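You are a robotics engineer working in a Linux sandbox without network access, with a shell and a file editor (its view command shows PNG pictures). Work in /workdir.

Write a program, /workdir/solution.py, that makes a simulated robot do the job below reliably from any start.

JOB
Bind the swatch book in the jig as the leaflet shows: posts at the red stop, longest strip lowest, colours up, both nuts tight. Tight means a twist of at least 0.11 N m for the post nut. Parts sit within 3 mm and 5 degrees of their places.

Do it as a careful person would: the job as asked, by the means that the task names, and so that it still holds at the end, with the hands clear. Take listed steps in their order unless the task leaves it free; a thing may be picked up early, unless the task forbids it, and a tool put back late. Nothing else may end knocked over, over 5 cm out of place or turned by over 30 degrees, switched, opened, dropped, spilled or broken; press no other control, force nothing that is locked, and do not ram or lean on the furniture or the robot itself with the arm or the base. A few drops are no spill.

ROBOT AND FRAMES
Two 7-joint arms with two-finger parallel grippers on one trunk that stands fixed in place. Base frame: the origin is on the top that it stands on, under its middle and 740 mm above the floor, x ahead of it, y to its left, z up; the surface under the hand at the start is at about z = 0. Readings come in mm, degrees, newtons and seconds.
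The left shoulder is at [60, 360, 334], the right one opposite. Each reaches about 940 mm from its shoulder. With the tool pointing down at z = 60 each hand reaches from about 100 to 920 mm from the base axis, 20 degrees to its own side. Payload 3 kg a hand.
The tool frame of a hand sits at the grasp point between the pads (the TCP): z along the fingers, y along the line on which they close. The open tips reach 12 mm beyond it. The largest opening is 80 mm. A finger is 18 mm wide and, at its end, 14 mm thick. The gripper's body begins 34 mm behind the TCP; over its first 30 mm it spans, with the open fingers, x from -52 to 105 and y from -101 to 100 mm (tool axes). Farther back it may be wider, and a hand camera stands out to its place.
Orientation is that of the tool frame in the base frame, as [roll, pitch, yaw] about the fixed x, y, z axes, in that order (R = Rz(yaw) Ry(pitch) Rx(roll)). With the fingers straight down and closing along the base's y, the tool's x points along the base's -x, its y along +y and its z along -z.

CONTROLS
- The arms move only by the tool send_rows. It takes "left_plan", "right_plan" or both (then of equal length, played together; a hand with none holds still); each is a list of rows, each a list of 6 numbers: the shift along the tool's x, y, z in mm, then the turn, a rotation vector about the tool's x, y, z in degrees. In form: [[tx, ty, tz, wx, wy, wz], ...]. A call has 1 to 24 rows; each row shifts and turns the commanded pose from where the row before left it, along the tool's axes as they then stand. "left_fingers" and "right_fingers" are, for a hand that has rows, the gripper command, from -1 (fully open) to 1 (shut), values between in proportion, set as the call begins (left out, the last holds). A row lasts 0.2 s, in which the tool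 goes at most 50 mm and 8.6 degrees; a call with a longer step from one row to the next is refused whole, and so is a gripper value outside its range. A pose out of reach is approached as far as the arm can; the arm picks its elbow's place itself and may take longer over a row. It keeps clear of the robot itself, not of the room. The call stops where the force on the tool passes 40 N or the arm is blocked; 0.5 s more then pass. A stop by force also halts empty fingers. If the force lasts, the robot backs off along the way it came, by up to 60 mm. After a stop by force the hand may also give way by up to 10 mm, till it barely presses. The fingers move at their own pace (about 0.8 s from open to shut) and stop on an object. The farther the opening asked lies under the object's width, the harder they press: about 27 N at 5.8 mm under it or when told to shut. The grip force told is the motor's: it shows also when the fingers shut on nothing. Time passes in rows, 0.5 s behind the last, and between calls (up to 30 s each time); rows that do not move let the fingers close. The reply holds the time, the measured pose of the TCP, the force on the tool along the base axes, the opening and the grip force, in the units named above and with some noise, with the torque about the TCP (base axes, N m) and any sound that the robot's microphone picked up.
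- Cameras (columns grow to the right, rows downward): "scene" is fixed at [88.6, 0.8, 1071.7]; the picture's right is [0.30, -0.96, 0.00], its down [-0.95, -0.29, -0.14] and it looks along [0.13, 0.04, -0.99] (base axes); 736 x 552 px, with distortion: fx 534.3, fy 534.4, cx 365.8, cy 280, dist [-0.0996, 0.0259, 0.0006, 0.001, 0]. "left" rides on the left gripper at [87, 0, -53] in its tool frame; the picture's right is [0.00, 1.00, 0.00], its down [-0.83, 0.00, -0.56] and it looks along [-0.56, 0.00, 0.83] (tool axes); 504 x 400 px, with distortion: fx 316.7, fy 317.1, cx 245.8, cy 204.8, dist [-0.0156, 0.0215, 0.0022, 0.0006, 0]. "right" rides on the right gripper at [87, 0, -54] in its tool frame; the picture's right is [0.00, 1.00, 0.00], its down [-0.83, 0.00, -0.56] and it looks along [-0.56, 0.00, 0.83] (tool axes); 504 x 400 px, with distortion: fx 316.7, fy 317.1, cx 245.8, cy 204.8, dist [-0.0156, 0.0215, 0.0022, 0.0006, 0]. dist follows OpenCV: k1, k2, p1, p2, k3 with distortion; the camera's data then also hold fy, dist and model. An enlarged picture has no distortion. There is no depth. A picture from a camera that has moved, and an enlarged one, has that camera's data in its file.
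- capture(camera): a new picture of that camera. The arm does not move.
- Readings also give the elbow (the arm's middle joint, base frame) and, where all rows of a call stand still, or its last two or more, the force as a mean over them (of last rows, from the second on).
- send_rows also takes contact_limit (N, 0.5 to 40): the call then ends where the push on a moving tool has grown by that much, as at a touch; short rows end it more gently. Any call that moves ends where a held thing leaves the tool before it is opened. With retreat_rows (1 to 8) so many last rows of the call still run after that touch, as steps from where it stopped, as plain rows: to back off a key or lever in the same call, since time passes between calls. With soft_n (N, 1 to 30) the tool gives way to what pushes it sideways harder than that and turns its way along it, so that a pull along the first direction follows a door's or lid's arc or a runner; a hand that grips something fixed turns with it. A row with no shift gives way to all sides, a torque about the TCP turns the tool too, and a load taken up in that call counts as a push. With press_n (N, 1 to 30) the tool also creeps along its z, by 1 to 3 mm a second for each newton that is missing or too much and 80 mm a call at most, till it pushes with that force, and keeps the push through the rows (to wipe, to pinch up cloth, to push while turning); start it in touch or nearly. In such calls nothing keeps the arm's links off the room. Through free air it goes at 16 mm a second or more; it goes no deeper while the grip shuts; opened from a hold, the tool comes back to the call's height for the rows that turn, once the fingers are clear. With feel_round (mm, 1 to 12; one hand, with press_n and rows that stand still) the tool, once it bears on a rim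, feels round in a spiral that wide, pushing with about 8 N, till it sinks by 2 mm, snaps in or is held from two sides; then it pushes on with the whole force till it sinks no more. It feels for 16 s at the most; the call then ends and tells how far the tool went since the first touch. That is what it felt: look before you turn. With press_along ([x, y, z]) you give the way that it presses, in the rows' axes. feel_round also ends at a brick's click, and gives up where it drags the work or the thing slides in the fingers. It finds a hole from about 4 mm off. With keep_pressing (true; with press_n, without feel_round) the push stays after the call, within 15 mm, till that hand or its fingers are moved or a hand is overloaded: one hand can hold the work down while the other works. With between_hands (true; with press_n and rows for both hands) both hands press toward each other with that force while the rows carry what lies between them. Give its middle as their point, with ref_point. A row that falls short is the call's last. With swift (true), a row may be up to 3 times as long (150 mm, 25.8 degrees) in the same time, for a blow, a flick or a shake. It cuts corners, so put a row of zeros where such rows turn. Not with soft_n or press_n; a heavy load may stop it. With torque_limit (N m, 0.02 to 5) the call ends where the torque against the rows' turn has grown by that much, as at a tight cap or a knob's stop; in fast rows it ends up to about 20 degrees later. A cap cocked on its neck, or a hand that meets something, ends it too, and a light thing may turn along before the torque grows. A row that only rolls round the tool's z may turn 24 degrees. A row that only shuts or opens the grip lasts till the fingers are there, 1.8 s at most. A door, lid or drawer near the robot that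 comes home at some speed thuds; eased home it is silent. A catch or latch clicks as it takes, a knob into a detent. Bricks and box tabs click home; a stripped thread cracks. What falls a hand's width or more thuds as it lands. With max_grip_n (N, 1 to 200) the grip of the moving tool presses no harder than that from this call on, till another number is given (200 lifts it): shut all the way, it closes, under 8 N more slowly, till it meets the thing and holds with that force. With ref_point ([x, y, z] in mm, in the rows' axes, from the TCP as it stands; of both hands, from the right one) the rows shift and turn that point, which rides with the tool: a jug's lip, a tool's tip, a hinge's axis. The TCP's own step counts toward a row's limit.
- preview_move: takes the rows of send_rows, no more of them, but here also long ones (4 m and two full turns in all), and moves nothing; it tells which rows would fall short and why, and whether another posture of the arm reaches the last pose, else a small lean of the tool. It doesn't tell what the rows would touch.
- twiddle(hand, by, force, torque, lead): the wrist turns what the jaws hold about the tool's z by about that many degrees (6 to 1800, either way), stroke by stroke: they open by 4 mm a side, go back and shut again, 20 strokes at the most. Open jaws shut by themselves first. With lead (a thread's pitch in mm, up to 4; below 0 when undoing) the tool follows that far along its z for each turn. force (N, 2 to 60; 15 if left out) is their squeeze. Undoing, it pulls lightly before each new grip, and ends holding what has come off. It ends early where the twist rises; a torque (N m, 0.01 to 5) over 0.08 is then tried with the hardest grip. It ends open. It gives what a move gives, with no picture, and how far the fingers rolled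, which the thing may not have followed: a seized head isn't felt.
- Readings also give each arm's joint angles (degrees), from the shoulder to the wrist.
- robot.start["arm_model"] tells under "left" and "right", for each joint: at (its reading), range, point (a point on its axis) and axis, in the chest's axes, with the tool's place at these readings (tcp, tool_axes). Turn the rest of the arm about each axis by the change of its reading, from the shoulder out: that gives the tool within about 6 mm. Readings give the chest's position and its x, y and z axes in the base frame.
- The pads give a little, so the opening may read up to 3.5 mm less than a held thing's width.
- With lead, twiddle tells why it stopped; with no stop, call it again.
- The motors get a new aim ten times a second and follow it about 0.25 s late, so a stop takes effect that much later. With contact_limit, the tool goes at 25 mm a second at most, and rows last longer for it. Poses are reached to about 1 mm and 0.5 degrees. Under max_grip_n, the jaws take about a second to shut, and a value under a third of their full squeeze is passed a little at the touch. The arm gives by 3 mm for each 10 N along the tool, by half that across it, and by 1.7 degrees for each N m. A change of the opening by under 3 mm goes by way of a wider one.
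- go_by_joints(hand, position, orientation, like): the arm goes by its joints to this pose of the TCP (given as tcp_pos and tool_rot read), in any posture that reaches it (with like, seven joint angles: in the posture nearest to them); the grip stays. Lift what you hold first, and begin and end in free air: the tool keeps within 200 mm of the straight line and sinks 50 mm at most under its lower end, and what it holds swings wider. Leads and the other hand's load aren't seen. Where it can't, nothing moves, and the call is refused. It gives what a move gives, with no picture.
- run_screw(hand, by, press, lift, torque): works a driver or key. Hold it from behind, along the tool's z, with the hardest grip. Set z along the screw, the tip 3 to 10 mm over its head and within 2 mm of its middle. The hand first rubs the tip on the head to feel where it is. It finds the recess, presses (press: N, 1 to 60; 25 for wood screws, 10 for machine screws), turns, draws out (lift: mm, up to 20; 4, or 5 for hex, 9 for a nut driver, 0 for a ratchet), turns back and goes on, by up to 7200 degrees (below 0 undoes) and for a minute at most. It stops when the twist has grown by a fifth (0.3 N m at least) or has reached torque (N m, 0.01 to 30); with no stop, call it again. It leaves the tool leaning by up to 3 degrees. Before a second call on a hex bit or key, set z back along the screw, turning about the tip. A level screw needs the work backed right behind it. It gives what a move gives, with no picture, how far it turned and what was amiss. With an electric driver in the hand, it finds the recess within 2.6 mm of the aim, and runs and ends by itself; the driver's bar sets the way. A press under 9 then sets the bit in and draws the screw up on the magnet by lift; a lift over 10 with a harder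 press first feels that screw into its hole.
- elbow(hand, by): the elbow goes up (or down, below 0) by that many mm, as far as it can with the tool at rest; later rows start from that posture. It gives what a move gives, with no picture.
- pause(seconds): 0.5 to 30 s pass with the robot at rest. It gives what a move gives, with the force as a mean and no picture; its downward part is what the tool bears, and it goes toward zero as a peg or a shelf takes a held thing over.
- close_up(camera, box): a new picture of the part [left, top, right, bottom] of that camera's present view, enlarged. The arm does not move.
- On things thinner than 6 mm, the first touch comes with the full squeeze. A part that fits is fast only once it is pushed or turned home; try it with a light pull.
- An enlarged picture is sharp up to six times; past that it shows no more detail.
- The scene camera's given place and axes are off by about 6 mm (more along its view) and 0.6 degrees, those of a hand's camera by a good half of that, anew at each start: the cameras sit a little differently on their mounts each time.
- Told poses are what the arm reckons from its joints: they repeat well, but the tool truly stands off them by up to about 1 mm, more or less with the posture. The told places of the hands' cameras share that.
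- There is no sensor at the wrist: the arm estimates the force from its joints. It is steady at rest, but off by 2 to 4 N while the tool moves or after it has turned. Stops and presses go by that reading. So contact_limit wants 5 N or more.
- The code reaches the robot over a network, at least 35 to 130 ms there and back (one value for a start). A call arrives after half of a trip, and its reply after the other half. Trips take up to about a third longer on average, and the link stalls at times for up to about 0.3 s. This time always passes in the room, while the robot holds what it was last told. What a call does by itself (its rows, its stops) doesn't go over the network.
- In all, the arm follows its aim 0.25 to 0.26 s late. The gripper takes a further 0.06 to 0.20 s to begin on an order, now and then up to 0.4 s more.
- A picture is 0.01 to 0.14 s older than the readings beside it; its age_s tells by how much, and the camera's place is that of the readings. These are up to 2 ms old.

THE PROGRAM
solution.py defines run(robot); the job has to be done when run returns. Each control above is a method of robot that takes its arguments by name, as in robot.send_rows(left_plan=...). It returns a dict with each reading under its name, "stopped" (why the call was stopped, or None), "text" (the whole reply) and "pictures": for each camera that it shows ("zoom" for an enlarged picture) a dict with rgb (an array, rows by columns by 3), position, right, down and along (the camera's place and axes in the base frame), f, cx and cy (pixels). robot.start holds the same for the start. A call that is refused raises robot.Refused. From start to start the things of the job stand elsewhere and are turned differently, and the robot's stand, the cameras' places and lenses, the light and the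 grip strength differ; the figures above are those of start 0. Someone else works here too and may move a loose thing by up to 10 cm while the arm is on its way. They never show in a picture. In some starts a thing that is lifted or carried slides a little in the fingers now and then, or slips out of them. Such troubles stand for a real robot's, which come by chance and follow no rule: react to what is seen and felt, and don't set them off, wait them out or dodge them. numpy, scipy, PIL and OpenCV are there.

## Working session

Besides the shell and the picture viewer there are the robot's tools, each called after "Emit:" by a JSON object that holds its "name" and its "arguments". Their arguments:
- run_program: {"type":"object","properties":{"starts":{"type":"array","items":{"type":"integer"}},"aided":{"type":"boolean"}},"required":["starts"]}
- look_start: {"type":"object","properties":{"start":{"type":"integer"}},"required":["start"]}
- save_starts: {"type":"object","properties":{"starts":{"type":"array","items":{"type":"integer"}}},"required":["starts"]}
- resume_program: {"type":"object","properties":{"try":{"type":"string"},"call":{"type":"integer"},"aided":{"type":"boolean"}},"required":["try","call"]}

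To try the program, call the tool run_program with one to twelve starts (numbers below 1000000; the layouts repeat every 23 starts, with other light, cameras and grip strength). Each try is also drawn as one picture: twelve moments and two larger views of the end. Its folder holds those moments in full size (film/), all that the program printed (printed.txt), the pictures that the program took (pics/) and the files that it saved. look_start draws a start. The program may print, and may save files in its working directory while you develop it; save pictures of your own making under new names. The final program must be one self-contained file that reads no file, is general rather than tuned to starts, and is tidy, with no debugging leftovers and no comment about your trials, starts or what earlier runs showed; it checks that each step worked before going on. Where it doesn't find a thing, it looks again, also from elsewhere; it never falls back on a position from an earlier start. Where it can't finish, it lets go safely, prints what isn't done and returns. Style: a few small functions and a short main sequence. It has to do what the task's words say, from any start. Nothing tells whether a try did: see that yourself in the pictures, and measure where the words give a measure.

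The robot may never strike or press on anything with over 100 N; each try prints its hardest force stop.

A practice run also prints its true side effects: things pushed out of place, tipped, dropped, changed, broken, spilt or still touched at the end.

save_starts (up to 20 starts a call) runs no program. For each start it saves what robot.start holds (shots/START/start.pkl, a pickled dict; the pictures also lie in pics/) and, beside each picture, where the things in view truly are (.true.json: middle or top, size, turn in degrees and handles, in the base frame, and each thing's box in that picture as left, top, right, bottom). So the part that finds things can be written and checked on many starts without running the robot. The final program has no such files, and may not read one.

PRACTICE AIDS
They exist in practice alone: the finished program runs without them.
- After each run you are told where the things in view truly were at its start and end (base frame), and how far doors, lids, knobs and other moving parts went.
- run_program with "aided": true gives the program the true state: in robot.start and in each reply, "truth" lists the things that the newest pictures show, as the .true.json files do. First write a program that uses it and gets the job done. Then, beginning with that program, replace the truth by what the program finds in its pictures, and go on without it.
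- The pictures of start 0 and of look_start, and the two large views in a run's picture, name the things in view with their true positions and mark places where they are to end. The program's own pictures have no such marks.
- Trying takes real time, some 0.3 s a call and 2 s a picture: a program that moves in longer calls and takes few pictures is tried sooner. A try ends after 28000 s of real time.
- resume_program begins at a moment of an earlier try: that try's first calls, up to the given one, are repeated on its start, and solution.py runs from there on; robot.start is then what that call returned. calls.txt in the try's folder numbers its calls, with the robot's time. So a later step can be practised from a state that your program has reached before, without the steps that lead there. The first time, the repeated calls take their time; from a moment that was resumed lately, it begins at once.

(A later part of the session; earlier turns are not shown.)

```bash
cd /workdir; cat src/a_head.py src/b_vision.py
```

```text
"""Binds the swatch book: back cover into the jig, strips and front cover onto its posts, two nuts.

Lengths are in mm, angles in degrees; a pose is a 4 x 4 matrix in the base frame. The frame of a
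plate sits in the middle of its top face, x pointing to the end with the holes. The jig's frame
sits on the table, x pointing to the red stop. A nut's frame sits in the middle of its foot.
"""
from collections import namedtuple
from itertools import product

import cv2
import numpy as np
from scipy.ndimage import gaussian_filter1d
from scipy.spatial import KDTree
from scipy.spatial.transform import Rotation

Part = namedtuple("Part", "name paint length")
PLATES = [Part("back cover", "black", 176), Part("purple strip", "purple", 165),
          Part("blue strip", "blue", 154), Part("teal strip", "teal", 143),
          Part("green strip", "green", 132), Part("yellow strip", "yellow", 121),
          Part("orange strip", "orange", 110), Part("red strip", "red", 99),
          Part("front cover", "white", 88)]
NUTS = [Part("first nut", "brass", 23.4), Part("second nut", "brass", 23.4)]
BACK, FRONT = PLATES[0], PLATES[-1]
WIDTH, THICK = 50.0, 3.0
HOLES, HOLE_RADIUS = (16.0, 68.0), 3.5          # measured from the end of a plate
POST_HEIGHT = 34.0                              # above the back cover
BED_HEIGHT, STOP_HEIGHT = 16.0, 19.4
RAIL_HEIGHT, BOARD_HEIGHT = 12.0, 3.0           # of the racks at both ends of the jig and the rest behind it
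NUT_PROFILE = ((8.5, 0), (8.5, 4), (11.7, 11), (11.7, 21.5), (10.5, 23))    # radius, height
NUT_MIDDLE, NUT_KNURL = 11.6, 16.0              # heights above its foot
WORK_AREA = (560.0, 330.0)                      # how far parts may lie from the jig, along and across it
PITCH, TWIST = 1.0, 0.16                        # of the thread; N m to which a nut is tightened

AIMS = ((0, 0), (0, 0), (0, 1.6), (0, -1.6), (1.6, 0), (-1.6, 0))           # tried in turn over a post
RUB = (2.5, 3.0)                                # how far the back cover is rubbed along and across the jig
CARRY = 90.0                                    # height of the TCP on its way
DETOUR = 60.0                                   # cost of setting a part down for another grip
BLOCKED = 1000.0                                # cost of a grip that the fingers cannot get to
FLOORS = (0, 9, 20, 31, 43)                     # heights at which a stray part is sought
# Rounds of looking over the table: x and z of the TCP, lean of the tool, and the places along y.
LOOKOUTS = ((360, 440, 27, (640, 330, 20, -290)), (330, 380, 42, (760, 460, 160, -140, -440)),
            (430, 330, 22, (-420, -180, 60, 300, 540, 780)))
TIPPING = 70.0                                  # turn of the hand that sets a toppled nut up
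PRESS_OPENING = 16.0                            # of the fingers as they slide a plate
FINGER_TIP, FINGER_THICK = 12.0, 14.2
# Edges of the finger at +y as its camera sees them, y counted from the face of the pad.
FINGER_EDGES = (((6.4, 9, 11.55), (6.4, 1, 11.55)), ((8.8, 14.15, -4), (8.8, 14.1, 7)),
                ((-8.8, 0, 0), (-8.8, 0, -5.2)), ((-8.8, 1, -5.67), (-8.8, 7, -5.67)),
                ((9, 22.9, -17), (9, 16, -7)), ((-9, 8.42, -7), (-9, 13.53, -17)))

TABLE_RGB = np.array([0.87, 1.0, 0.81])
# Ranges of hue, saturation and brightness (that of the table nearby is 1).
PAINTS = {"table": ((65, 150), (0.10, 0.31), (0, 9)), "red": ((-20, 12), (0.35, 1), (0.3, 9)),
          "orange": ((13, 28), (0.5, 1), (0.8, 9)), "yellow": ((38, 62), (0.45, 1), (0.9, 9)),
          "green": ((95, 140), (0.31, 1), (0.6, 9)), "teal": ((160, 198), (0.3, 1), (0.4, 9)),
          "blue": ((205, 245), (0.3, 1), (0.4, 9)), "purple": ((250, 300), (0.22, 1), (0.3, 9)),
          "brass": ((33, 62), (0.38, 1), (0, 9)),
          "black": ((-40, 320), (0, 0.2), (0, 0.62)), "grey": ((-40, 320), (0, 0.12), (0.5, 1.3)),
          "white": ((-40, 320), (0, 0.13), (1.15, 9)), "underside": ((-40, 320), (0, 0.14), (0.9, 9)),
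          "paper": ((25, 75), (0.04, 0.2), (0.95, 9))}


class Unfinished(Exception):
    """A step could not be done."""


# ---------------------------------------------------------------- geometry

def shift(x=0.0, y=0.0, z=0.0):
    pose = np.eye(4)
    pose[:3, 3] = x, y, z
    return pose


def turn(x=0.0, y=0.0, z=0.0):
    pose = np.eye(4)
    pose[:3, :3] = Rotation.from_rotvec([x, y, z], degrees=True).as_matrix()
    return pose


def inverse(pose):
    return np.linalg.inv(pose)


def apply(pose, points):
    return np.asarray(points, float) @ pose[:3, :3].T + pose[:3, 3]


def between(first, second):
    """Shift and rotation vector that lead from one pose to another, in the axes of the first."""
    step = inverse(first) @ second
    return np.r_[step[:3, 3], Rotation.from_matrix(step[:3, :3]).as_rotvec(degrees=True)]


def heading(pose):
    return np.degrees(np.arctan2(-pose[0, 1], pose[1, 1]))


def tilt(pose):
    return np.degrees(np.arccos(min(1.0, abs(pose[2, 2]))))


def level(pose, z=None):
    return shift(pose[0, 3], pose[1, 3], pose[2, 3] if z is None else z) @ turn(z=heading(pose))


def raised(pose, z=CARRY):
    return shift(z=max(0.0, z - pose[2, 3])) @ pose


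def close(first, second, distance, angle):
    way = between(first, second)
    return np.linalg.norm(way[:3]) < distance and np.linalg.norm(way[3:]) < angle


def wrap(angle, middle=0.0):
    return (angle - middle + 180) % 360 - 180 + middle


def grid(xs, ys, zs=(0.0,)):
    return np.stack(np.meshgrid(xs, ys, zs, indexing="ij"), -1).reshape(-1, 3).astype(float)


def upper_face(plate):
    """The frame of whichever face of a plate is up."""
    return plate if plate[2, 2] > 0 else plate @ FLIP


DOWN = turn(y=180)
FLIP = shift(z=-THICK) @ turn(x=180)                        # from one face of a plate to the other
BRASSY_STEPS = grid((-33, -11), (-25, 25), (12, 18))        # what shows of the bound yellow and orange strips


# ---------------------------------------------------------------- pictures

class View:
    """An undistorted picture, the pose of its camera, and which of its pixels the robot hides."""

    def __init__(self, picture, camera, balance, blocks):
        self.rgb = picture["rgb"].astype(np.float32) * np.float32(balance)
        self.focal, self.centre = picture["f"], np.array([picture["cx"], picture["cy"]])
        self.camera = camera
        self.smooth = cv2.GaussianBlur(self.rgb, (0, 0), 0.8)
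        self.clear = np.pad(np.ones_like(self.rgb[2:-2, 2:-2, 0]), 2)
        for corners in blocks:
            self.hide(corners)
        self.hsv = cv2.cvtColor(self.smooth, cv2.COLOR_RGB2HSV)
        self.hsv[..., 0] = wrap(self.hsv[..., 0], 140)
        self.hsv[..., 2] /= 255
        self.hsv[..., 2] /= self.table_light()

    def hide(self, points):
        hull = cv2.convexHull(np.int32(np.clip(self.project(points), -1e4, 1e4)))
        cv2.fillConvexPoly(self.clear, hull, 0)
        cv2.polylines(self.clear, [hull], True, 0, 5)

    def table_light(self):
        """The brightness of the table round each pixel."""
        table, value = self.paint("table"), self.hsv[..., 2]
        mean = ((table * value).sum() + 0.5) / (table.sum() + 1)
        spread = [cv2.blur(cv2.blur(image, (61, 61)), (61, 61)) for image in (table * value, table)]
        return (spread[0] + 0.02 * mean) / (spread[1] + 0.02)

    def paint(self, name, any_light=False):
        hue, saturation, brightness = PAINTS[name]
        low, high = np.array([hue, saturation, (0, 9) if any_light else brightness], np.float32).T
        return cv2.inRange(self.hsv, low, high) / np.float32(255) * self.clear

    def project(self, points):
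        local = apply(inverse(self.camera), points)
        return local[..., :2] / np.maximum(local[..., 2:], 1) * self.focal + self.centre

    def in_line(self, first, second):
        """Whether two places lie within 18 mm of one line of sight."""
        ray, other = (pose[:3, 3] - self.camera[:3, 3] for pose in (first, second))
        return np.linalg.norm(np.cross(ray, other)) < 18 * np.linalg.norm(ray)

    def shows(self, image, points):
        """The values of an image of this view at points of the room; 0 outside it."""
        return sample(image, self.project(points))


def sample(image, pixels):
    pixels = np.clip(pixels, -1e4, 1e4).astype(np.float32)
    if pixels.ndim == 2:
        return sample(image, pixels[None])[0]
    return cv2.remap(image, pixels[..., 0], pixels[..., 1], cv2.INTER_LINEAR)


def white_balance(picture):
    """Gains that give the table its own colour."""
    rgb = cv2.GaussianBlur(picture["rgb"].astype(np.float32), (0, 0), 1.5)
    table = cv2.inRange(cv2.cvtColor(rgb, cv2.COLOR_RGB2HSV), (58, 0.11, 40), (170, 0.45, 245)) > 0
    if table.mean() < 0.05:
        return np.ones(3)
    colour = np.median(rgb[table], axis=0)
    return TABLE_RGB * colour[1] / colour


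# ---------------------------------------------------------------- outlines
# An outline is a function of the eye's place in the thing's frame. It gives groups of edge points
# (point, tangent, drop to the other edge of a side face in sight), each group with its paint.

def line(start, end, count):
    start, end = np.array(start, float), np.array(end, float)
    steps = (np.arange(count)[:, None] + 1) / (count + 1)
    tangent = (end - start) / np.linalg.norm(end - start)
    return np.c_[start + steps * (end - start), np.tile(tangent, (count, 1)), np.zeros(count)]


def with_sides(edges, eye, height):
    outward = np.cross(edges[:, 3:6], (0, 0, 1))
    edges[:, 6] = height * (((eye - edges[:, :3]) * outward).sum(1) > 0)
    return edges


def at_foot(edges):
    """Moves edge points down their side faces, to where a plate stands out against what is behind it."""
    return edges - edges[:, 6:] * (0, 0, 1, 0, 0, 0, 2)


def polygon(corners, z, spacing):
    sides = zip(corners, corners[1:] + corners[:1])
    return np.vstack([line((*a, z), (*b, z), max(1, int(np.hypot(*np.subtract(a, b)) / spacing)))
                      for a, b in sides])


def rectangle(length, width, z, spacing):
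    x, y = length / 2, width / 2
    return polygon([(-x, -y), (x, -y), (x, y), (-x, y)], z, spacing)


def ring(x, z, radius, count):
    angle = np.linspace(0, -2 * np.pi, count, endpoint=False)
    cos, sin, zero = np.cos(angle), np.sin(angle), np.zeros(count)
    return np.c_[x + radius * cos, radius * sin, z + zero, sin, -cos, zero, zero]


def silhouette(profile, x, eye, count):
    """Edge points round an upright turned part."""
    points = np.vstack([ring(x, z, radius, 48)[:, :3] for radius, z in profile])
    ahead = points.mean(0) - eye
    right = np.cross(ahead, (0.01, 0.02, 1))
    axes = np.array([right, np.cross(ahead, right), ahead])
    seen = (points - eye) @ (axes.T / np.linalg.norm(axes, axis=1))
    flat = seen[:, :2] / seen[:, 2:]
    hull = cv2.convexHull(np.float32(1000 * flat), clockwise=True, returnPoints=False).ravel()
    hull = np.r_[hull, hull[0]]
    run = np.r_[0, np.cumsum(np.linalg.norm(np.diff(flat[hull], axis=0), axis=1))]
    at = np.linspace(0, run[-1], count, endpoint=False)
    here, onward = (np.stack([np.interp(s, run, axis) for axis in points[hull].T], 1)
                    for s in (at, at + run[-1] / 300))
    tangent = (onward - here) / np.linalg.norm(onward - here, axis=1, keepdims=True)
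    return np.c_[here, tangent, np.zeros(count)]


def hole_places(plate):
    return [plate.length / 2 - distance for distance in HOLES]


def posts_outline(covered, places):
    profile = ((3, covered), (3, POST_HEIGHT - 5), (1.7, POST_HEIGHT))
    return lambda eye: [(silhouette(profile, x, eye, 30), "brass") for x in places]


def plate_outline(plate):
    def outline(eye):
        rim = at_foot(with_sides(rectangle(plate.length, WIDTH, 0, 3), eye, THICK))
        if plate is BACK:
            return [(rim, plate.paint)] + posts_outline(0, hole_places(BACK))(eye)
        holes = [with_sides(ring(x, 0, HOLE_RADIUS, 16), eye, THICK) for x in hole_places(plate)]
        return [(edges, plate.paint) for edges in [rim] + holes]
    return outline


def jig_outline(eye):
    half = [(95.8, 30.85), (70.1, 30.85), (70.1, 25.85), (88.8, 25.85)]
    red = polygon(half + [(x, -y) for x, y in reversed(half)], STOP_HEIGHT, 2.5)
    grey = red * (-1, -1, 1, -1, -1, 1, 1)
    return [(with_sides(rectangle(209.6, 90, 6.8, 8), eye, 7), None),
            (with_sides(rectangle(169.6, 39.6, BED_HEIGHT, 8), eye, 9), None),
            (with_sides(red, eye, 12), "red"), (with_sides(grey, eye, 12), None)]


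def nut_outline(eye):
    return [(silhouette(NUT_PROFILE, 0, eye, 60), "brass")]


def fingers_outline(opening):
    right = np.vstack([line(start, end, 10) for start, end in FINGER_EDGES])
    right[:, 1] += opening / 2
    return lambda eye: [(right, None), (right * (1, -1, 1, -1, 1, -1, 1), None)]


ARM_FOOT = np.r_[ring(0, 0, 80, 24), ring(0, 40, 76, 24)][:, :3]


def finger_blocks(tool, opening):
    """The corners of the tip and of the shank of either finger."""
    tip = grid((-9, 9), (0, 14.5), (-6, 12))
    shank = np.r_[grid((-10, 10), (7, 15.5), [-5]), grid((-11, 11), (22, 36), [-34])]
    return [apply(tool, (block + (0, opening / 2, 0)) * (1, side, 1))
            for block in (tip, shank) for side in (1, -1)]


# ---------------------------------------------------------------- fitting outlines to pictures

Fit = namedtuple("Fit", "pose quality support")


def find_edges(view, pose, edges, inside, reach):
    """Seeks each edge point's edge across the outline: gives pixel, normal and whether found."""
    points = apply(pose, edges[:, :3])
    pixels = view.project(points)
    along = view.project(points + 0.05 * edges[:, 3:6] @ pose[:3, :3].T) - pixels
    normal = along[:, ::-1] * (-1, 1) / (np.linalg.norm(along, axis=1, keepdims=True) + 1e-9)
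    steps = np.arange(-np.ceil(reach) - 1, np.ceil(reach) + 1.1, 0.5)
    track = pixels[:, None] + steps[:, None] * normal[:, None]
    slope = gaussian_filter1d(np.sqrt(sample(view.smooth, track) + 10), 1.0, axis=1, order=1)
    slope = np.linalg.norm(slope, axis=2)
    before, at, after = slope[:, :-2], slope[:, 1:-1], slope[:, 2:]
    track, steps = track[:, 1:-1], steps[1:-1]
    score = np.sqrt(at) * (at >= before) * (at > after) * (at > 0.06) * (sample(view.clear, track) > 0.9)
    score *= 1 - 0.4 * (steps / steps[-1]) ** 2
    if inside is not None:
        score *= 0.3 + sample(inside, track - 2 * normal[:, None]) * (
            1 - 0.5 * sample(inside, track + 2 * normal[:, None]))
    best = np.arange(len(edges)), score.argmax(1)
    peak = (before - after)[best] / np.minimum((before - 2 * at + after)[best], -1e-9) / 4
    return track[best] + np.clip(peak, -0.25, 0.25)[:, None] * normal, normal, score[best] > 0


def misses(view, pose, edges, targets, normal):
    """By how many pixels each point misses its edge, and how that changes with the pose."""
    upper, lower = edges[:, :3], edges[:, :3] - edges[:, 6:] * (0, 0, 1)
    miss = [((view.project(apply(pose, points)) - targets) * normal).sum(1) for points in (upper, lower)]
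    is_lower = abs(miss[1]) < abs(miss[0])
    points, miss = np.where(is_lower[:, None], lower, upper), np.where(is_lower, miss[1], miss[0])
    nudges = [axis + 0 * points for axis in np.eye(3)]
    nudges += [np.radians(np.cross(axis, points)) for axis in np.eye(3)]
    moved = ((view.project(apply(pose, points + 0.01 * np.array(nudges))) - targets) * normal).sum(2)
    return miss, np.c_[(moved - miss).T / 0.01, np.ones(len(miss))]


def fit_outline(view, outline, guess, doubt, reach):
    """Moves an outline from a guess onto the picture's edges.

    doubt is how far each of the six coordinates may be off, reach how far off (mm) an edge is
    sought. A seventh unknown takes up the swelling of the outline by blur. The quality is the
    share of the points in sight that end on an edge, as a mean over the groups of the outline.
    The support ranks rival fits: it grows with each group that is seen to fit.
    """
    scale = view.focal / np.linalg.norm(guess[:3, 3] - view.camera[:3, 3])
    finest = max(2.0, 0.6 * scale)
    stiffness = np.diag(np.r_[doubt, 0.4] ** -2.0)
    pose, swelling, paints = guess, 0.0, {None: None}
    for span in np.r_[np.geomspace(max(reach * scale, finest), finest, 5), finest]:
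        groups = outline(apply(inverse(pose), view.camera[:3, 3]))
        paints.update({paint: view.paint(paint) for _, paint in groups if paint not in paints})
        finds = [find_edges(view, pose, edges, paints[paint], span) for edges, paint in groups]
        targets, normal, found = (np.concatenate(part) for part in zip(*finds))
        edges = np.vstack([edges for edges, _ in groups])
        for tolerance in span * np.array([0.6, 0.3, 0.2]):
            miss, slopes = misses(view, pose, edges, targets - swelling * normal, normal)
            weight = found * np.where(edges[:, 6], 0.3, 1) / (1 + (miss / tolerance) ** 2) ** 2
            weighted = slopes.T * weight * (2 / span) ** 2
            pull = stiffness @ np.r_[between(guess, pose), swelling]
            step = -np.linalg.solve(weighted @ slopes + stiffness, weighted @ miss + pull)
            pose, swelling = pose @ shift(*step[:3]) @ turn(*step[3:6]), swelling + step[6]
    in_sight = view.shows(view.clear, apply(pose, edges[:, :3])) > 0.9
    hit = found & in_sight & (abs(miss) < 0.4 * finest)
    cuts = np.cumsum([len(edges) for edges, _ in groups])[:-1]
    shares = [hits.sum() / seen.sum() for hits, seen in zip(np.split(hit, cuts), np.split(in_sight, cuts))
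              if seen.mean() > 0.3]
    return Fit(pose, np.mean(shares) if shares else 0.0, sum(shares) - 0.35 * len(shares) - 0.1 * abs(swelling))


def best_fit(view, outline, guesses, doubt, reach):
    fits = [fit_outline(view, outline, guess, doubt, reach) for guess in guesses]
    return max(fits, key=lambda fit: fit.support, default=Fit(None, 0.0, 0.0))


# ---------------------------------------------------------------- finding things

CELL = 2.5
MAP_X, MAP_Y = np.arange(-60, 620, CELL), np.arange(-700, 1000, CELL)


def from_above(view, image, z):
    """An image of the view, laid onto the level plane at a height."""
    return view.shows(image, grid(MAP_X, MAP_Y, [z]).reshape(len(MAP_X), len(MAP_Y), 3))


def match(layers, z, angles, count, least):
    """The best level poses of a pattern: layers are pairs of a map and a weight function of x, y."""
    cells = np.argwhere(sum(image for image, _ in layers) > 0.5)
    if len(cells) == 0:
        return []
    low, high = cells.min(0), cells.max(0) + 1
    x, y = np.mgrid[-50:51, -50:51] * CELL
    scores = []
    for angle in np.radians(angles):
        along, across = x * np.cos(angle) + y * np.sin(angle), y * np.cos(angle) - x * np.sin(angle)
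        scores.append(sum(cv2.filter2D(image[low[0]:high[0], low[1]:high[1]], -1,
                                       np.float32(weights(along, across)), borderType=cv2.BORDER_CONSTANT)
                          for image, weights in layers))
    best, turned, poses = np.max(scores, 0), np.argmax(scores, 0), []
    while len(poses) < count and best.max() > least:
        i, j = np.unravel_index(best.argmax(), best.shape)
        poses.append(shift(MAP_X[low[0] + i], MAP_Y[low[1] + j], z) @ turn(z=angles[turned[i, j]]))
        best[max(i - 8, 0):i + 9, max(j - 8, 0):j + 9] = 0
    return poses


def patch(length, width, rim=8):
    """Weights that ask for a filled rectangle with an empty rim."""
    def weights(x, y):
        beyond = np.maximum(abs(x) - length / 2, abs(y) - width / 2)
        inner, outer = beyond < 0, (beyond > 2) & (beyond < 2 + rim)
        return inner / inner.sum() - outer / outer.sum()
    return weights


def painted(view, part, pose):
    """The share of the part in sight that has its paint, in light or shade."""
    spots = apply(pose, grid((-5, 0, 5), (-5, 0, 5), (8, 12, 16)) if part in NUTS
                  else grid(np.linspace(-0.45, 0.45, 16) * part.length, (-18, -9, 9, 18)))
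    return view.shows(view.paint(part.paint, True), spots).sum() / max(view.shows(view.clear, spots).sum(), 8)


def has_title(view, pose):
    """Whether the print of the front cover shows on a plate; None if that spot is out of sight."""
    spots = apply(pose, grid(range(-7, 14), range(10, 23)))
    light = view.shows(view.rgb[..., 1], spots).reshape(21, 13).mean(0)
    if view.shows(view.clear, spots).mean() < 0.9:
        return None
    return light[4:10].min() < 0.88 * min(light[:4].max(), light[10:].max())


def lookalikes(part, pose):
    """The poses in which a part covers much the same place."""
    if part not in NUTS:
        return [pose, pose @ turn(z=180)]
    middle = shift(*apply(pose, (0, 0, NUT_MIDDLE)))
    ways = [(0, 0), (0, 180)] + [(yaw, 90) for yaw in range(0, 360, 30)]
    return [middle @ turn(z=yaw) @ turn(y=pitch) @ shift(z=-NUT_MIDDLE) for yaw, pitch in ways]


def fit_nut(view, guess, reach):
    doubt = (reach, reach, 1, 0.3, 0.3, 0.1) if tilt(guess) < 45 else (1, reach, reach, 12, 0.3, 0.1)
    return fit_outline(view, nut_outline, guess, doubt, min(reach, 5))


def fit_part(view, part, guesses, reach=8, least=0.58):
    """The best fit of a part from some guesses, or None if it does not look like that part."""
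    if part in NUTS:
        fit = max((fit_nut(view, guess, reach) for guess in guesses),
                  key=lambda fit: fit.support + 0.09 * (fit.pose[2, 2] > 0.7))
        return fit if fit.quality > 0.5 and painted(view, part, fit.pose) > 0.6 else None
    if guesses[0][2, 2] < 0:
        fit = fit_part(view, part._replace(paint="underside"), [guess @ FLIP for guess in guesses], reach, least)
        return fit and fit._replace(pose=fit.pose @ FLIP)
    fit = max((best_fit(view, plate_outline(part), guesses, span * np.array([1, 1, 0.75, 1.25, 0.75, 0.75]), span)
               for span in ((reach, 3) if part is BACK else [reach])), key=lambda fit: fit.support)
    if fit.quality < (0.45 if part is BACK else least) or fit.pose[2, 3] < -6 or painted(view, part, fit.pose) < 0.5:
        return None
    lowest = apply(fit.pose, rectangle(part.length, WIDTH, -THICK, 3)[:, :3])[:, 2].min()
    return fit._replace(pose=shift(z=max(0.0, -lowest)) @ fit.pose)


def find_part(view, part, floor, overturned):
    """Fits of everything that looks like a part, or like its underside, and lies at about this height."""
    if part in NUTS:
        painting = from_above(view, view.paint(part.paint), floor + 12)
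        guesses = match([(painting, patch(20, 20, 14))], floor, [0], 6, 0.4)
    else:
        painting = from_above(view, view.paint("underside" if overturned else part.paint), floor + 9)
        guesses = match([(painting, patch(part.length, WIDTH))], floor + 9, np.arange(0, 180, 6), 3, 0.45)
    fits = [fit_part(view, part, lookalikes(part, guess @ FLIP if overturned else guess)) for guess in guesses]
    fits = [fit for fit in fits if fit and fit.pose[2, 3] < 70]
    if overturned:
        return [fit for fit in fits if fit.quality > 0.8
                and not any(has_title(view, pose) for pose in lookalikes(part, fit.pose @ FLIP))]
    return [fit for fit in fits if (part not in NUTS or fit.quality > 0.65) and (part is not FRONT or has_title(view, fit.pose))]


def find_jig(view):
    def stop(x, y):
        inner = (x > 70) & (x < 97) & (abs(y) < 32) & ((x > 88) | (abs(y) > 25))
        outer = (x > 50) & (x < 112) & (abs(y) < 20) & (abs(x - 92) > 10)
        return inner / inner.sum() - outer / outer.sum()
    dull = np.maximum(view.paint("grey"), view.paint("black"))
    layers = [(from_above(view, view.paint("red"), 15), stop), (from_above(view, dull, 7), patch(210, 90))]
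    guesses = [level(pose, 0) for pose in match(layers, 0, np.arange(0, 360, 3), 3, 0.7)]
    fit = best_fit(view, jig_outline, guesses, (5, 5, 0.5, 0.1, 0.1, 3), 4)
    return fit if fit.quality > 0.5 else None
```

```bash
cd /workdir; cat src/c_arm.py src/d_bench.py
```

```text
# ---------------------------------------------------------------- an arm

class Arm:
    """One arm with its gripper and camera.

    Its posture is 0 with the wrist between base and hand, as usual. Close to its own base the arm
    only reaches with the wrist swung round beyond the hand, one way (1) or the other (-1).
    """

    def __init__(self, robot, side):
        self.robot, self.side, self.sign = robot, side, 1 if side == "left" else -1
        self.model, self.chest = robot.start["arm_model"][side], shift(*robot.start["chest position"])
        self.shoulder = apply(self.chest, self.model["point"][0])
        self.base = shift(*self.shoulder[:2])
        self.rest = self.base @ turn(z=60 * self.sign) @ shift(360, 0, 300) @ DOWN
        self.ready = shift(460, 180 * self.sign, 330) @ turn(z=-90 * self.sign) @ DOWN
        self.read(robot.start)
        self.lens = robot.start["pictures"][side]
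        camera = shift(*self.lens["position"])
        camera[:3, :3] = Rotation.from_matrix(
            np.c_[self.lens["right"], self.lens["down"], self.lens["along"]]).as_matrix()
        self.mount, self.balance, self.calibrated = inverse(self.pose) @ camera, np.ones(3), False

    def read(self, reply):
        self.pose = shift(*reply[self.side + "_tcp_pos"])
        self.pose[:3, :3] = Rotation.from_euler("xyz", reply[self.side + "_tool_rot"], degrees=True).as_matrix()
        self.opening = reply[self.side + "_gripper_width"]
        self.loaded = self.opening > 12 and reply[self.side + "_gripper_force"] > 5
        self.joints, self.stopped = np.array(reply[self.side + "_joint angles"]), reply.get("stopped")
        self.posture = int(np.sign(self.joints[4])) if abs(self.joints[4]) > 90 and self.joints[5] < 12 else 0
        return reply

    def calibrate(self, picture):
        """Finds from the open fingers in a picture how the camera sits on its mount."""
        guesses = [shift(*self.mount[:3, :3] @ offset) for offset in grid(range(-6, 7, 3), range(-6, 7, 3), (-4, 0, 4))]
        fit = best_fit(View(picture, self.mount, np.ones(3)), fingers_outline(self.opening), guesses,
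                       (4, 4, 4, 0.3, 0.3, 0.3), 2)
        self.balance = white_balance(picture)
        if fit.quality > 0.7:
            self.mount, self.calibrated = inverse(fit.pose) @ self.mount, True

    def look(self):
        box = [0, 0, *self.lens["rgb"].shape[1::-1]]
        picture = self.robot.close_up(camera=self.side, box=box)["pictures"]["zoom"]
        if not self.calibrated:
            self.calibrate(picture)
        feet = [ARM_FOOT + self.base[:3, 3] * (1, side, 1) for side in (1, -1)]
        return View(picture, self.pose @ self.mount, self.balance, finger_blocks(self.pose, self.opening) + feet)

    def tool_at(self, joints):
        pose = shift(*self.model["tcp"])
        pose[:3, :3] = Rotation.from_matrix(np.transpose(self.model["tool_axes"])).as_matrix()
        for point, axis, angle in list(zip(self.model["point"], self.model["axis"], joints - self.model["at"]))[::-1]:
            pose = shift(*point) @ turn(*np.multiply(axis, angle)) @ inverse(shift(*point)) @ pose
        return self.chest @ pose

    def last_joint(self, tool, posture):
        """How far the last joint is from the middle of its range at a tool pose."""
        x, y, _ = apply(inverse(tool), self.shoulder)
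        return wrap(self.sign * np.degrees(np.arctan2(y, x)) + 45 - 115 * posture)

    def bearing(self, pose):
        return np.angle(complex(*(pose[:2, 3] - self.shoulder[:2])), deg=True)

    def twist(self):
        return wrap(self.last_joint(self.pose, self.posture), self.joints[6] + 45)

    def reaches(self, tool, posture):
        x, y, z = apply(inverse(tool), self.shoulder)
        radius, rise, twist = np.hypot(x, y), z + 207, abs(self.last_joint(tool, posture))
        if np.hypot(*(tool[:2, 3] - self.shoulder[:2] * (1, -1))) < 265 or (posture and tool[2, 3] > 135):
            return False
        if posture:
            flange = np.linalg.norm((apply(tool, (0, 0, -200)) - self.shoulder)[:2])
            return min(radius, flange) > max(150, tool[2, 3] + 99) and radius < min(385, 290 - 2.7 * rise) and twist < 124
        return 228 < np.hypot(radius - 88, rise) < 708 and twist < 150

    def postures(self, *tools):
        """The postures that reach all of these tool poses, the present one first."""
        return [posture for posture in (self.posture, 0, 1, -1) if all(self.reaches(tool, posture) for tool in tools)]

    def move(self, *poses, pace=40.0, opening=None, **options):
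        """Goes straight through the poses at pace mm a row; False if it did not get there."""
        path = [self.pose]
        for pose in poses:
            start, way = path[-1], between(path[-1], pose)
            count = int(max(np.linalg.norm(way[:3]) / pace, np.linalg.norm(way[3:]) / 8)) + 1
            path += [start @ shift(*step[:3]) @ turn(*step[3:]) for step in np.linspace(way / count, way, count)]
        if opening is not None:
            options[self.side + "_fingers"] = float(1 - opening / 40)
        for first in range(0, len(path) - 1, 24):
            leg = path[first:first + 25]
            options[self.side + "_plan"] = [between(*pair).tolist() for pair in zip(leg, leg[1:])]
            self.read(self.robot.send_rows(**options))
            if self.stopped or not close(self.pose, leg[-1], 5, 4):
                return False
        return True

    def fingers(self, opening):
        self.move(self.pose, opening=opening)

    def ease(self, tool):
        """Comes down on a pose in short steps, each of which takes out what the last one missed."""
        return all(self.move(shift(z=height) @ tool, pace=15) for height in (7, 4, 2, 0))

    def ascent(self, pose):
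        """Poses up to the carrying height; close to its base the arm must move outward to get there."""
        spoke = pose[:2, 3] - self.shoulder[:2]
        radius = np.linalg.norm(spoke)
        return [raised(pose, min(CARRY, radius - 115)), shift(*spoke * max(0, 205 / radius - 1)) @ raised(pose)]

    def over(self, pose):
        return self.ascent(pose)[-1]

    def lift(self, **options):
        self.move(*self.ascent(self.pose), pace=20, **options)

    def route(self, target):
        """Poses up, round the arm's own base and down, turning the way that the last joint allows."""
        up, down = self.ascent(self.pose), self.ascent(target)[::-1]
        ends = [up[-1], down[0]]
        spokes = [complex(*(end[:2, 3] - self.shoulder[:2])) for end in ends]
        twist = self.last_joint(ends[1], self.posture) - self.twist()
        swing = wrap(heading(ends[1]) - heading(ends[0]), self.sign * twist + np.diff(np.angle(spokes, True))[0])
        lean = between(turn(z=swing) @ ends[0], ends[1])[3:]
        poses = up
        for share in np.linspace(0, 1, 2 + int(max(abs(swing) / 25, abs(spokes[1] - spokes[0]) / 78)))[1:-1]:
            pose = turn(z=share * swing) @ ends[0] @ turn(*share * lean)
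            pose[:3, 3] = (1 - share) * ends[0][:3, 3] + share * ends[1][:3, 3]
            spoke = pose[:2, 3] - self.shoulder[:2]
            pose[:2, 3] += spoke * max(0, (260 if self.posture else 330) / np.linalg.norm(spoke) - 1)
            poses.append(pose)
        return poses + down + [target]

    def stance(self, posture, bearing, twist):
        """The joints that hold the hand low beside the base, in the direction of a bearing."""
        joints = np.array([-74, 14, 84, 154, 149, -28, -28] if posture else [0, -9, 0, 165, 0, 24, 0], float)
        joints[::2] *= posture
        return joints + (-self.sign * bearing, 0, 0, 0, 0, 0, twist - 45)

    def swing(self, joints, tool=None):
        """Goes by the joints, in hops so short that a held part barely tips; a given tool pose is kept."""
        hops = 1 + int(abs(joints - self.joints)[:6].max() / (80 if tool is None and not self.loaded else 30))
        for like in np.linspace(self.joints, joints, hops + 1)[1:]:
            pose = self.tool_at(like) if tool is None else tool
            angles = Rotation.from_matrix(pose[:3, :3]).as_euler("xyz", degrees=True)
            try:
                self.read(self.robot.go_by_joints(hand=self.side, position=pose[:3, 3].tolist(),
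                                                  orientation=angles.tolist(), like=like.tolist()))
            except self.robot.Refused:
                continue

    def is_askew(self):
        return abs(self.joints[4]) < 135 and self.joints[3] > 145 if self.posture else abs(self.joints[[2, 4]]).max() > 60

    def straighten(self):
        """Brings an elbow that has wandered sideways back up, with the tool at rest."""
        joints = self.stance(self.posture, self.bearing(self.pose), self.twist())
        joints[:4] = joints[0] + 44 * self.posture, joints[1], 35 * self.posture, self.joints[3]
        self.swing(joints, self.pose)

    def glide(self, target, opening=None):
        """Follows the route to a pose, straightening the arm where it has wandered or falls short."""
        for attempt in range(3):
            if attempt or (self.posture == 0 and self.is_askew()):
                self.lift()
                self.straighten()
            if self.move(*self.route(target), opening=opening):
                return True
            if self.stopped and "blocked" not in self.stopped:
                break
        return False

    def change_posture(self, posture, target):
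        """Swings the wrist round, off to one side where there is room for it."""
        bearing = 50 if self.pose[1, 3] + target[1, 3] > 2 * self.shoulder[1] else -50
        if self.glide(self.tool_at(self.stance(self.posture, bearing, 58 * (posture - self.posture)))):
            if self.posture == 0 and abs(self.joints[2]) > 45:
                self.straighten()
            self.swing(self.stance(posture, bearing, 58 * (self.posture - posture)))
        return self.posture == posture

    def travel(self, target, *onward, opening=None):
        """Goes to a pose over the things on the table, in a posture that also reaches the onward poses."""
        posture = (self.postures(target, *onward) + self.postures(target) + [self.posture])[0]
        loaded = self.loaded and opening is None
        while posture != self.posture:
            if not self.change_posture(0 if self.posture else posture, target) or loaded > self.loaded:
                return False
        arrived = self.glide(target, opening)
        if arrived and self.posture and self.is_askew() and target[2, 3] > 80:
            self.straighten()
        return arrived

    def hold_out(self):
        """From the ready pose, turns the fingers towards the other hand."""
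        self.straighten()
        return self.move(self.ready @ turn(y=-90) @ shift(z=150))

    def park(self):
        return close(self.pose, self.rest, 20, 20) or self.travel(self.rest) or self.travel(self.rest)


# ---------------------------------------------------------------- the bench

def surface(part):
    """Points on a part, in its own frame."""
    if part in NUTS:
        return np.vstack([ring(0, z, radius, 12)[:, :3] for radius, z in NUT_PROFILE])
    face = grid(np.linspace(-0.5, 0.5, 23) * part.length, np.linspace(-0.5, 0.5, 5) * WIDTH)
    return np.r_[face, grid(hole_places(part), [0], (12, 24, POST_HEIGHT))] if part is BACK else face


def fixtures():
    """Points on the jig, the racks and the rest, in the frame of the jig."""
    racks = [x for x in range(-405, 406, 5) if abs(x) > 120]
    return np.vstack([edges[:, :3] for edges, _ in jig_outline(np.zeros(3))] + [
        grid(racks, (-28, -20, 20, 28), [RAIL_HEIGHT]), grid(racks, (-7, 7), [BOARD_HEIGHT]),
        grid((-64, -56, 56, 64), range(-140, -79, 5), [RAIL_HEIGHT]), grid(range(-50, 51, 10), (-120, -100), [BOARD_HEIGHT])])


def gap(points, low, high):
    """How far the nearest point is from a box."""
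    return np.maximum(low - points, points - high).max(1).min()


def room(obstacles, tool, opening):
    """How much room the open gripper has at a pose, up to 6 mm.

    The body's counts a quarter, and that in the nooks between the hand and its camera only just counts.
    """
    points = apply(inverse(tool), obstacles)
    points[:, 1] = abs(points[:, 1])
    body = gap(points, (-52, -1, -200), (110, 101, -34)) / 4 + 1
    if body < 0.45:
        nook = min(gap(points, (-23, -1, -200), (23, 103, -34)), gap(points, (-53, -1, -200), (110, 19, -36)))
        body = max(body, min(0.3 + nook / 100, 0.3 + nook / 3, 0.45))
    over_table = apply(tool, grid((-52, 105), (-101, 101), [-34]))[:, 2].min() - 6
    return min(gap(points, (-9, -1, -6), (9, opening / 2 + FINGER_THICK, FINGER_TIP - 2)),
               gap(points, (-11, opening / 2 + 7, -34), (11, opening / 2 + 30, -8)), body, over_table / 4, 6)


class Bench:
    """The two arms and what they have seen of the table."""

    def __init__(self, robot):
        self.arms = [Arm(robot, "left"), Arm(robot, "right")]
        self.ground = {paint: np.zeros((len(MAP_X), len(MAP_Y)), np.float32) for paint in ("table", "paper")}
        self.loose, self.bound, self.sought = {}, [], []
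        self.jig = self.book = self.fixed = None

    def make_way_for(self, arm):
        if not all(other.park() for other in self.arms if other is not arm):
            raise Unfinished("one arm cannot get out of the other's way")

    def chart(self, view):
        for paint, image in self.ground.items():
            np.maximum(image, from_above(view, view.paint(paint), 0), out=image)

    def share_of(self, paint, points):
        return sample(self.ground[paint], (points[:, 1::-1] - (MAP_Y[0], MAP_X[0])) / CELL).mean()

    def leaflets(self):
        """Points on the leaflets, which lean back from where the table behind the jig meets paper."""
        foot = np.roll(self.ground["table"], 2, 0) * np.roll(self.ground["paper"], -2, 0) > 0.3
        foot = cv2.morphologyEx(np.uint8(foot), cv2.MORPH_OPEN, np.ones((1, 7)))
        foot = cv2.dilate(foot, np.ones((1, 15))) * (MAP_X > self.jig[0, 3] + 170)[:, None]
        feet = [(MAP_X[column.argmax()] + 5, y) for column, y in zip(foot.T[::4], MAP_Y[::4]) if column.any()]
        return np.reshape([(x + 0.58 * z, y, z) for x, y in feet for z in range(0, 160, 12)], (-1, 3))

    def strangers(self):
        """Points round whatever else covers the table: it is taken to be low, but far back as tall as a can."""
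        far = self.jig[0, 3] + 300
        covered = np.uint8(self.ground["table"] - self.ground["paper"] * (MAP_X > far)[:, None] < 0.3)
        covered = cv2.morphologyEx(cv2.morphologyEx(covered, cv2.MORPH_CLOSE, None), cv2.MORPH_OPEN, np.ones((3, 7)))
        rims = grid(MAP_X, MAP_Y)[(covered > cv2.erode(covered, None)).ravel()][::3]
        rims = rims[KDTree(self.obstacles(None)[:, :2]).query(rims[:, :2])[0] > 24]
        return np.vstack([rims + (0, 0, 18)] + [rims[rims[:, 0] > far] + (0, 0, z) for z in (45, 70, 95)])

    def note_fixed(self):
        """Gathers points on all that is not to be moved."""
        columns = [(arm.base, 104) for arm in self.arms] + [(np.eye(4), 50)]
        robot = [apply(base, ring(0, z, radius, 24)[:, :3]) for base, radius in columns for z in range(0, 250, 40)]
        self.fixed = apply(self.jig, fixtures())
        self.fixed = np.vstack([self.fixed, self.strangers(), self.leaflets(), *robot])

    def note_jig(self, views):
        fits = [fit for fit in map(find_jig, views) if fit]
        if fits:
            self.jig = level(max(fits, key=lambda fit: fit.quality).pose, 0)
            self.book = self.jig @ shift(z=BED_HEIGHT + THICK)
        return bool(fits)

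    def note_book(self, view):
        """Measures in a close view where the book is, or where the empty jig will hold it."""
        if self.bound:
            covered = THICK * (min(len(self.bound), len(PLATES)) - 1)
            nuts = len(self.bound) - len(PLATES)
            posts = posts_outline(covered, hole_places(BACK)[slice(None) if nuts < 0 else slice(nuts, nuts + 1)])
            offsets = (-3, 0, 3) if nuts < 0 else [0]
            guesses = [level(self.book, BED_HEIGHT + THICK) @ shift(*offset) for offset in grid(offsets, offsets)]
            rough = best_fit(view, posts, guesses, (1.5, 1.5, 0.1, 0.1, 0.1, 0.3), 2.5).pose
            pose, quality, _ = fit_outline(view, posts, rough, (1.5, 1.5, 0.5, 0.1, 0.1, 0.3), 1.5)
        else:
            pose, quality, _ = best_fit(view, jig_outline, [self.jig @ shift(y=y) for y in (-4, 0, 4)],
                                        (3, 3, 0.7, 0.1, 0.1, 0.6), 4)
            pose = pose @ shift(z=BED_HEIGHT + THICK)
        if quality > 0.5:
            self.book = level(pose)

    def obstacles(self, but):
        poses = {**self.loose, **{part: self.seat(part) for part in self.bound}}
        return np.vstack([self.fixed] + [apply(pose, surface(part)) for part, pose in poses.items() if part != but])

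    def seat(self, part):
        """Where a part belongs."""
        if part in NUTS:
            return self.book @ shift(hole_places(BACK)[NUTS.index(part)], 0, THICK * (len(PLATES) - 1))
        return self.book @ shift((BACK.length - part.length) / 2, 0, THICK * PLATES.index(part))

    def find(self, part, views, floors=(0,)):
        """Seeks a part all over some views, a plate also upside down; a nut is not taken for the other nut."""
        taken = [self.loose.get(nut, self.seat(nut)) for nut in NUTS if part in NUTS and nut != part]
        for view in views * (part in NUTS and len(self.bound) >= len(PLATES)):
            view.hide(apply(self.book, BRASSY_STEPS))
        for overturned in (False, True)[:1 + (part in PLATES[1:])]:
            fits = [fit for view, floor in product(views, floors) for fit in find_part(view, part, floor, overturned)
                    if (abs(between(self.jig, fit.pose)[:2]) < WORK_AREA).all()
                    and not any(view.in_line(fit.pose, pose) for pose in taken)]
            if fits:
                self.loose[part] = max(fits, key=lambda fit: fit.support).pose
                return True
        return False

    def is_seated(self, part):
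        limits = (2.2, 2.2, 2, 2.5, 1, 1.5) if part is BACK else (3, 3, 3, 4, 2, 3) if part in PLATES else (5, 5, 9, 30, 30, 181)
        return (abs(between(self.seat(part), self.loose[part])) < limits).all()

    def sight(self, part, view):
        """Brings the parts in a close view up to date; tells whether this one is there and not yet in its place."""
        self.chart(view)
        for other, pose in list(self.loose.items()):
            in_view = view.shows(view.clear, apply(pose, surface(other))).mean() > 0.6
            fit = fit_part(view, other, lookalikes(other, pose)) if in_view or other == part else None
            if fit:
                self.loose[other] = fit.pose
            elif other == part:
                del self.loose[part]
        if part not in self.loose:
            self.find(part, [view], FLOORS)
        if part in self.loose and self.is_seated(part):
            self.bound.append(part)
            del self.loose[part]
        return part in self.loose

    def look_from(self, x, y, z, lean):
        arm = self.arms[int(y < 100)]
        self.make_way_for(arm)
        arm.travel(shift(x, y, z) @ DOWN @ turn(y=lean), opening=80)
        view = arm.look()
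        self.chart(view)
        return view

    def search(self, part):
        """Looks over the table from above, round after round, till the jig and this part are found."""
        first = self.sought.count(part) % len(LOOKOUTS)
        self.sought.append(part)
        for x, z, lean, ys in LOOKOUTS[first:] + LOOKOUTS[:first]:
            views = [self.look_from(x, y, z, lean) for y in ys]
            if self.jig is None and self.note_jig(views):
                self.note_jig([self.look_from(*self.jig[:2, 3] + (55, 0), 140, 27)])
            if self.jig is not None:
                for missing in PLATES + NUTS:
                    if missing not in self.loose and missing not in self.bound:
                        self.find(missing, views)
                if part in self.loose or self.find(part, views, FLOORS):
                    return self.note_fixed()
        raise Unfinished("I cannot find " + ("the jig" if self.jig is None else "it"))
```

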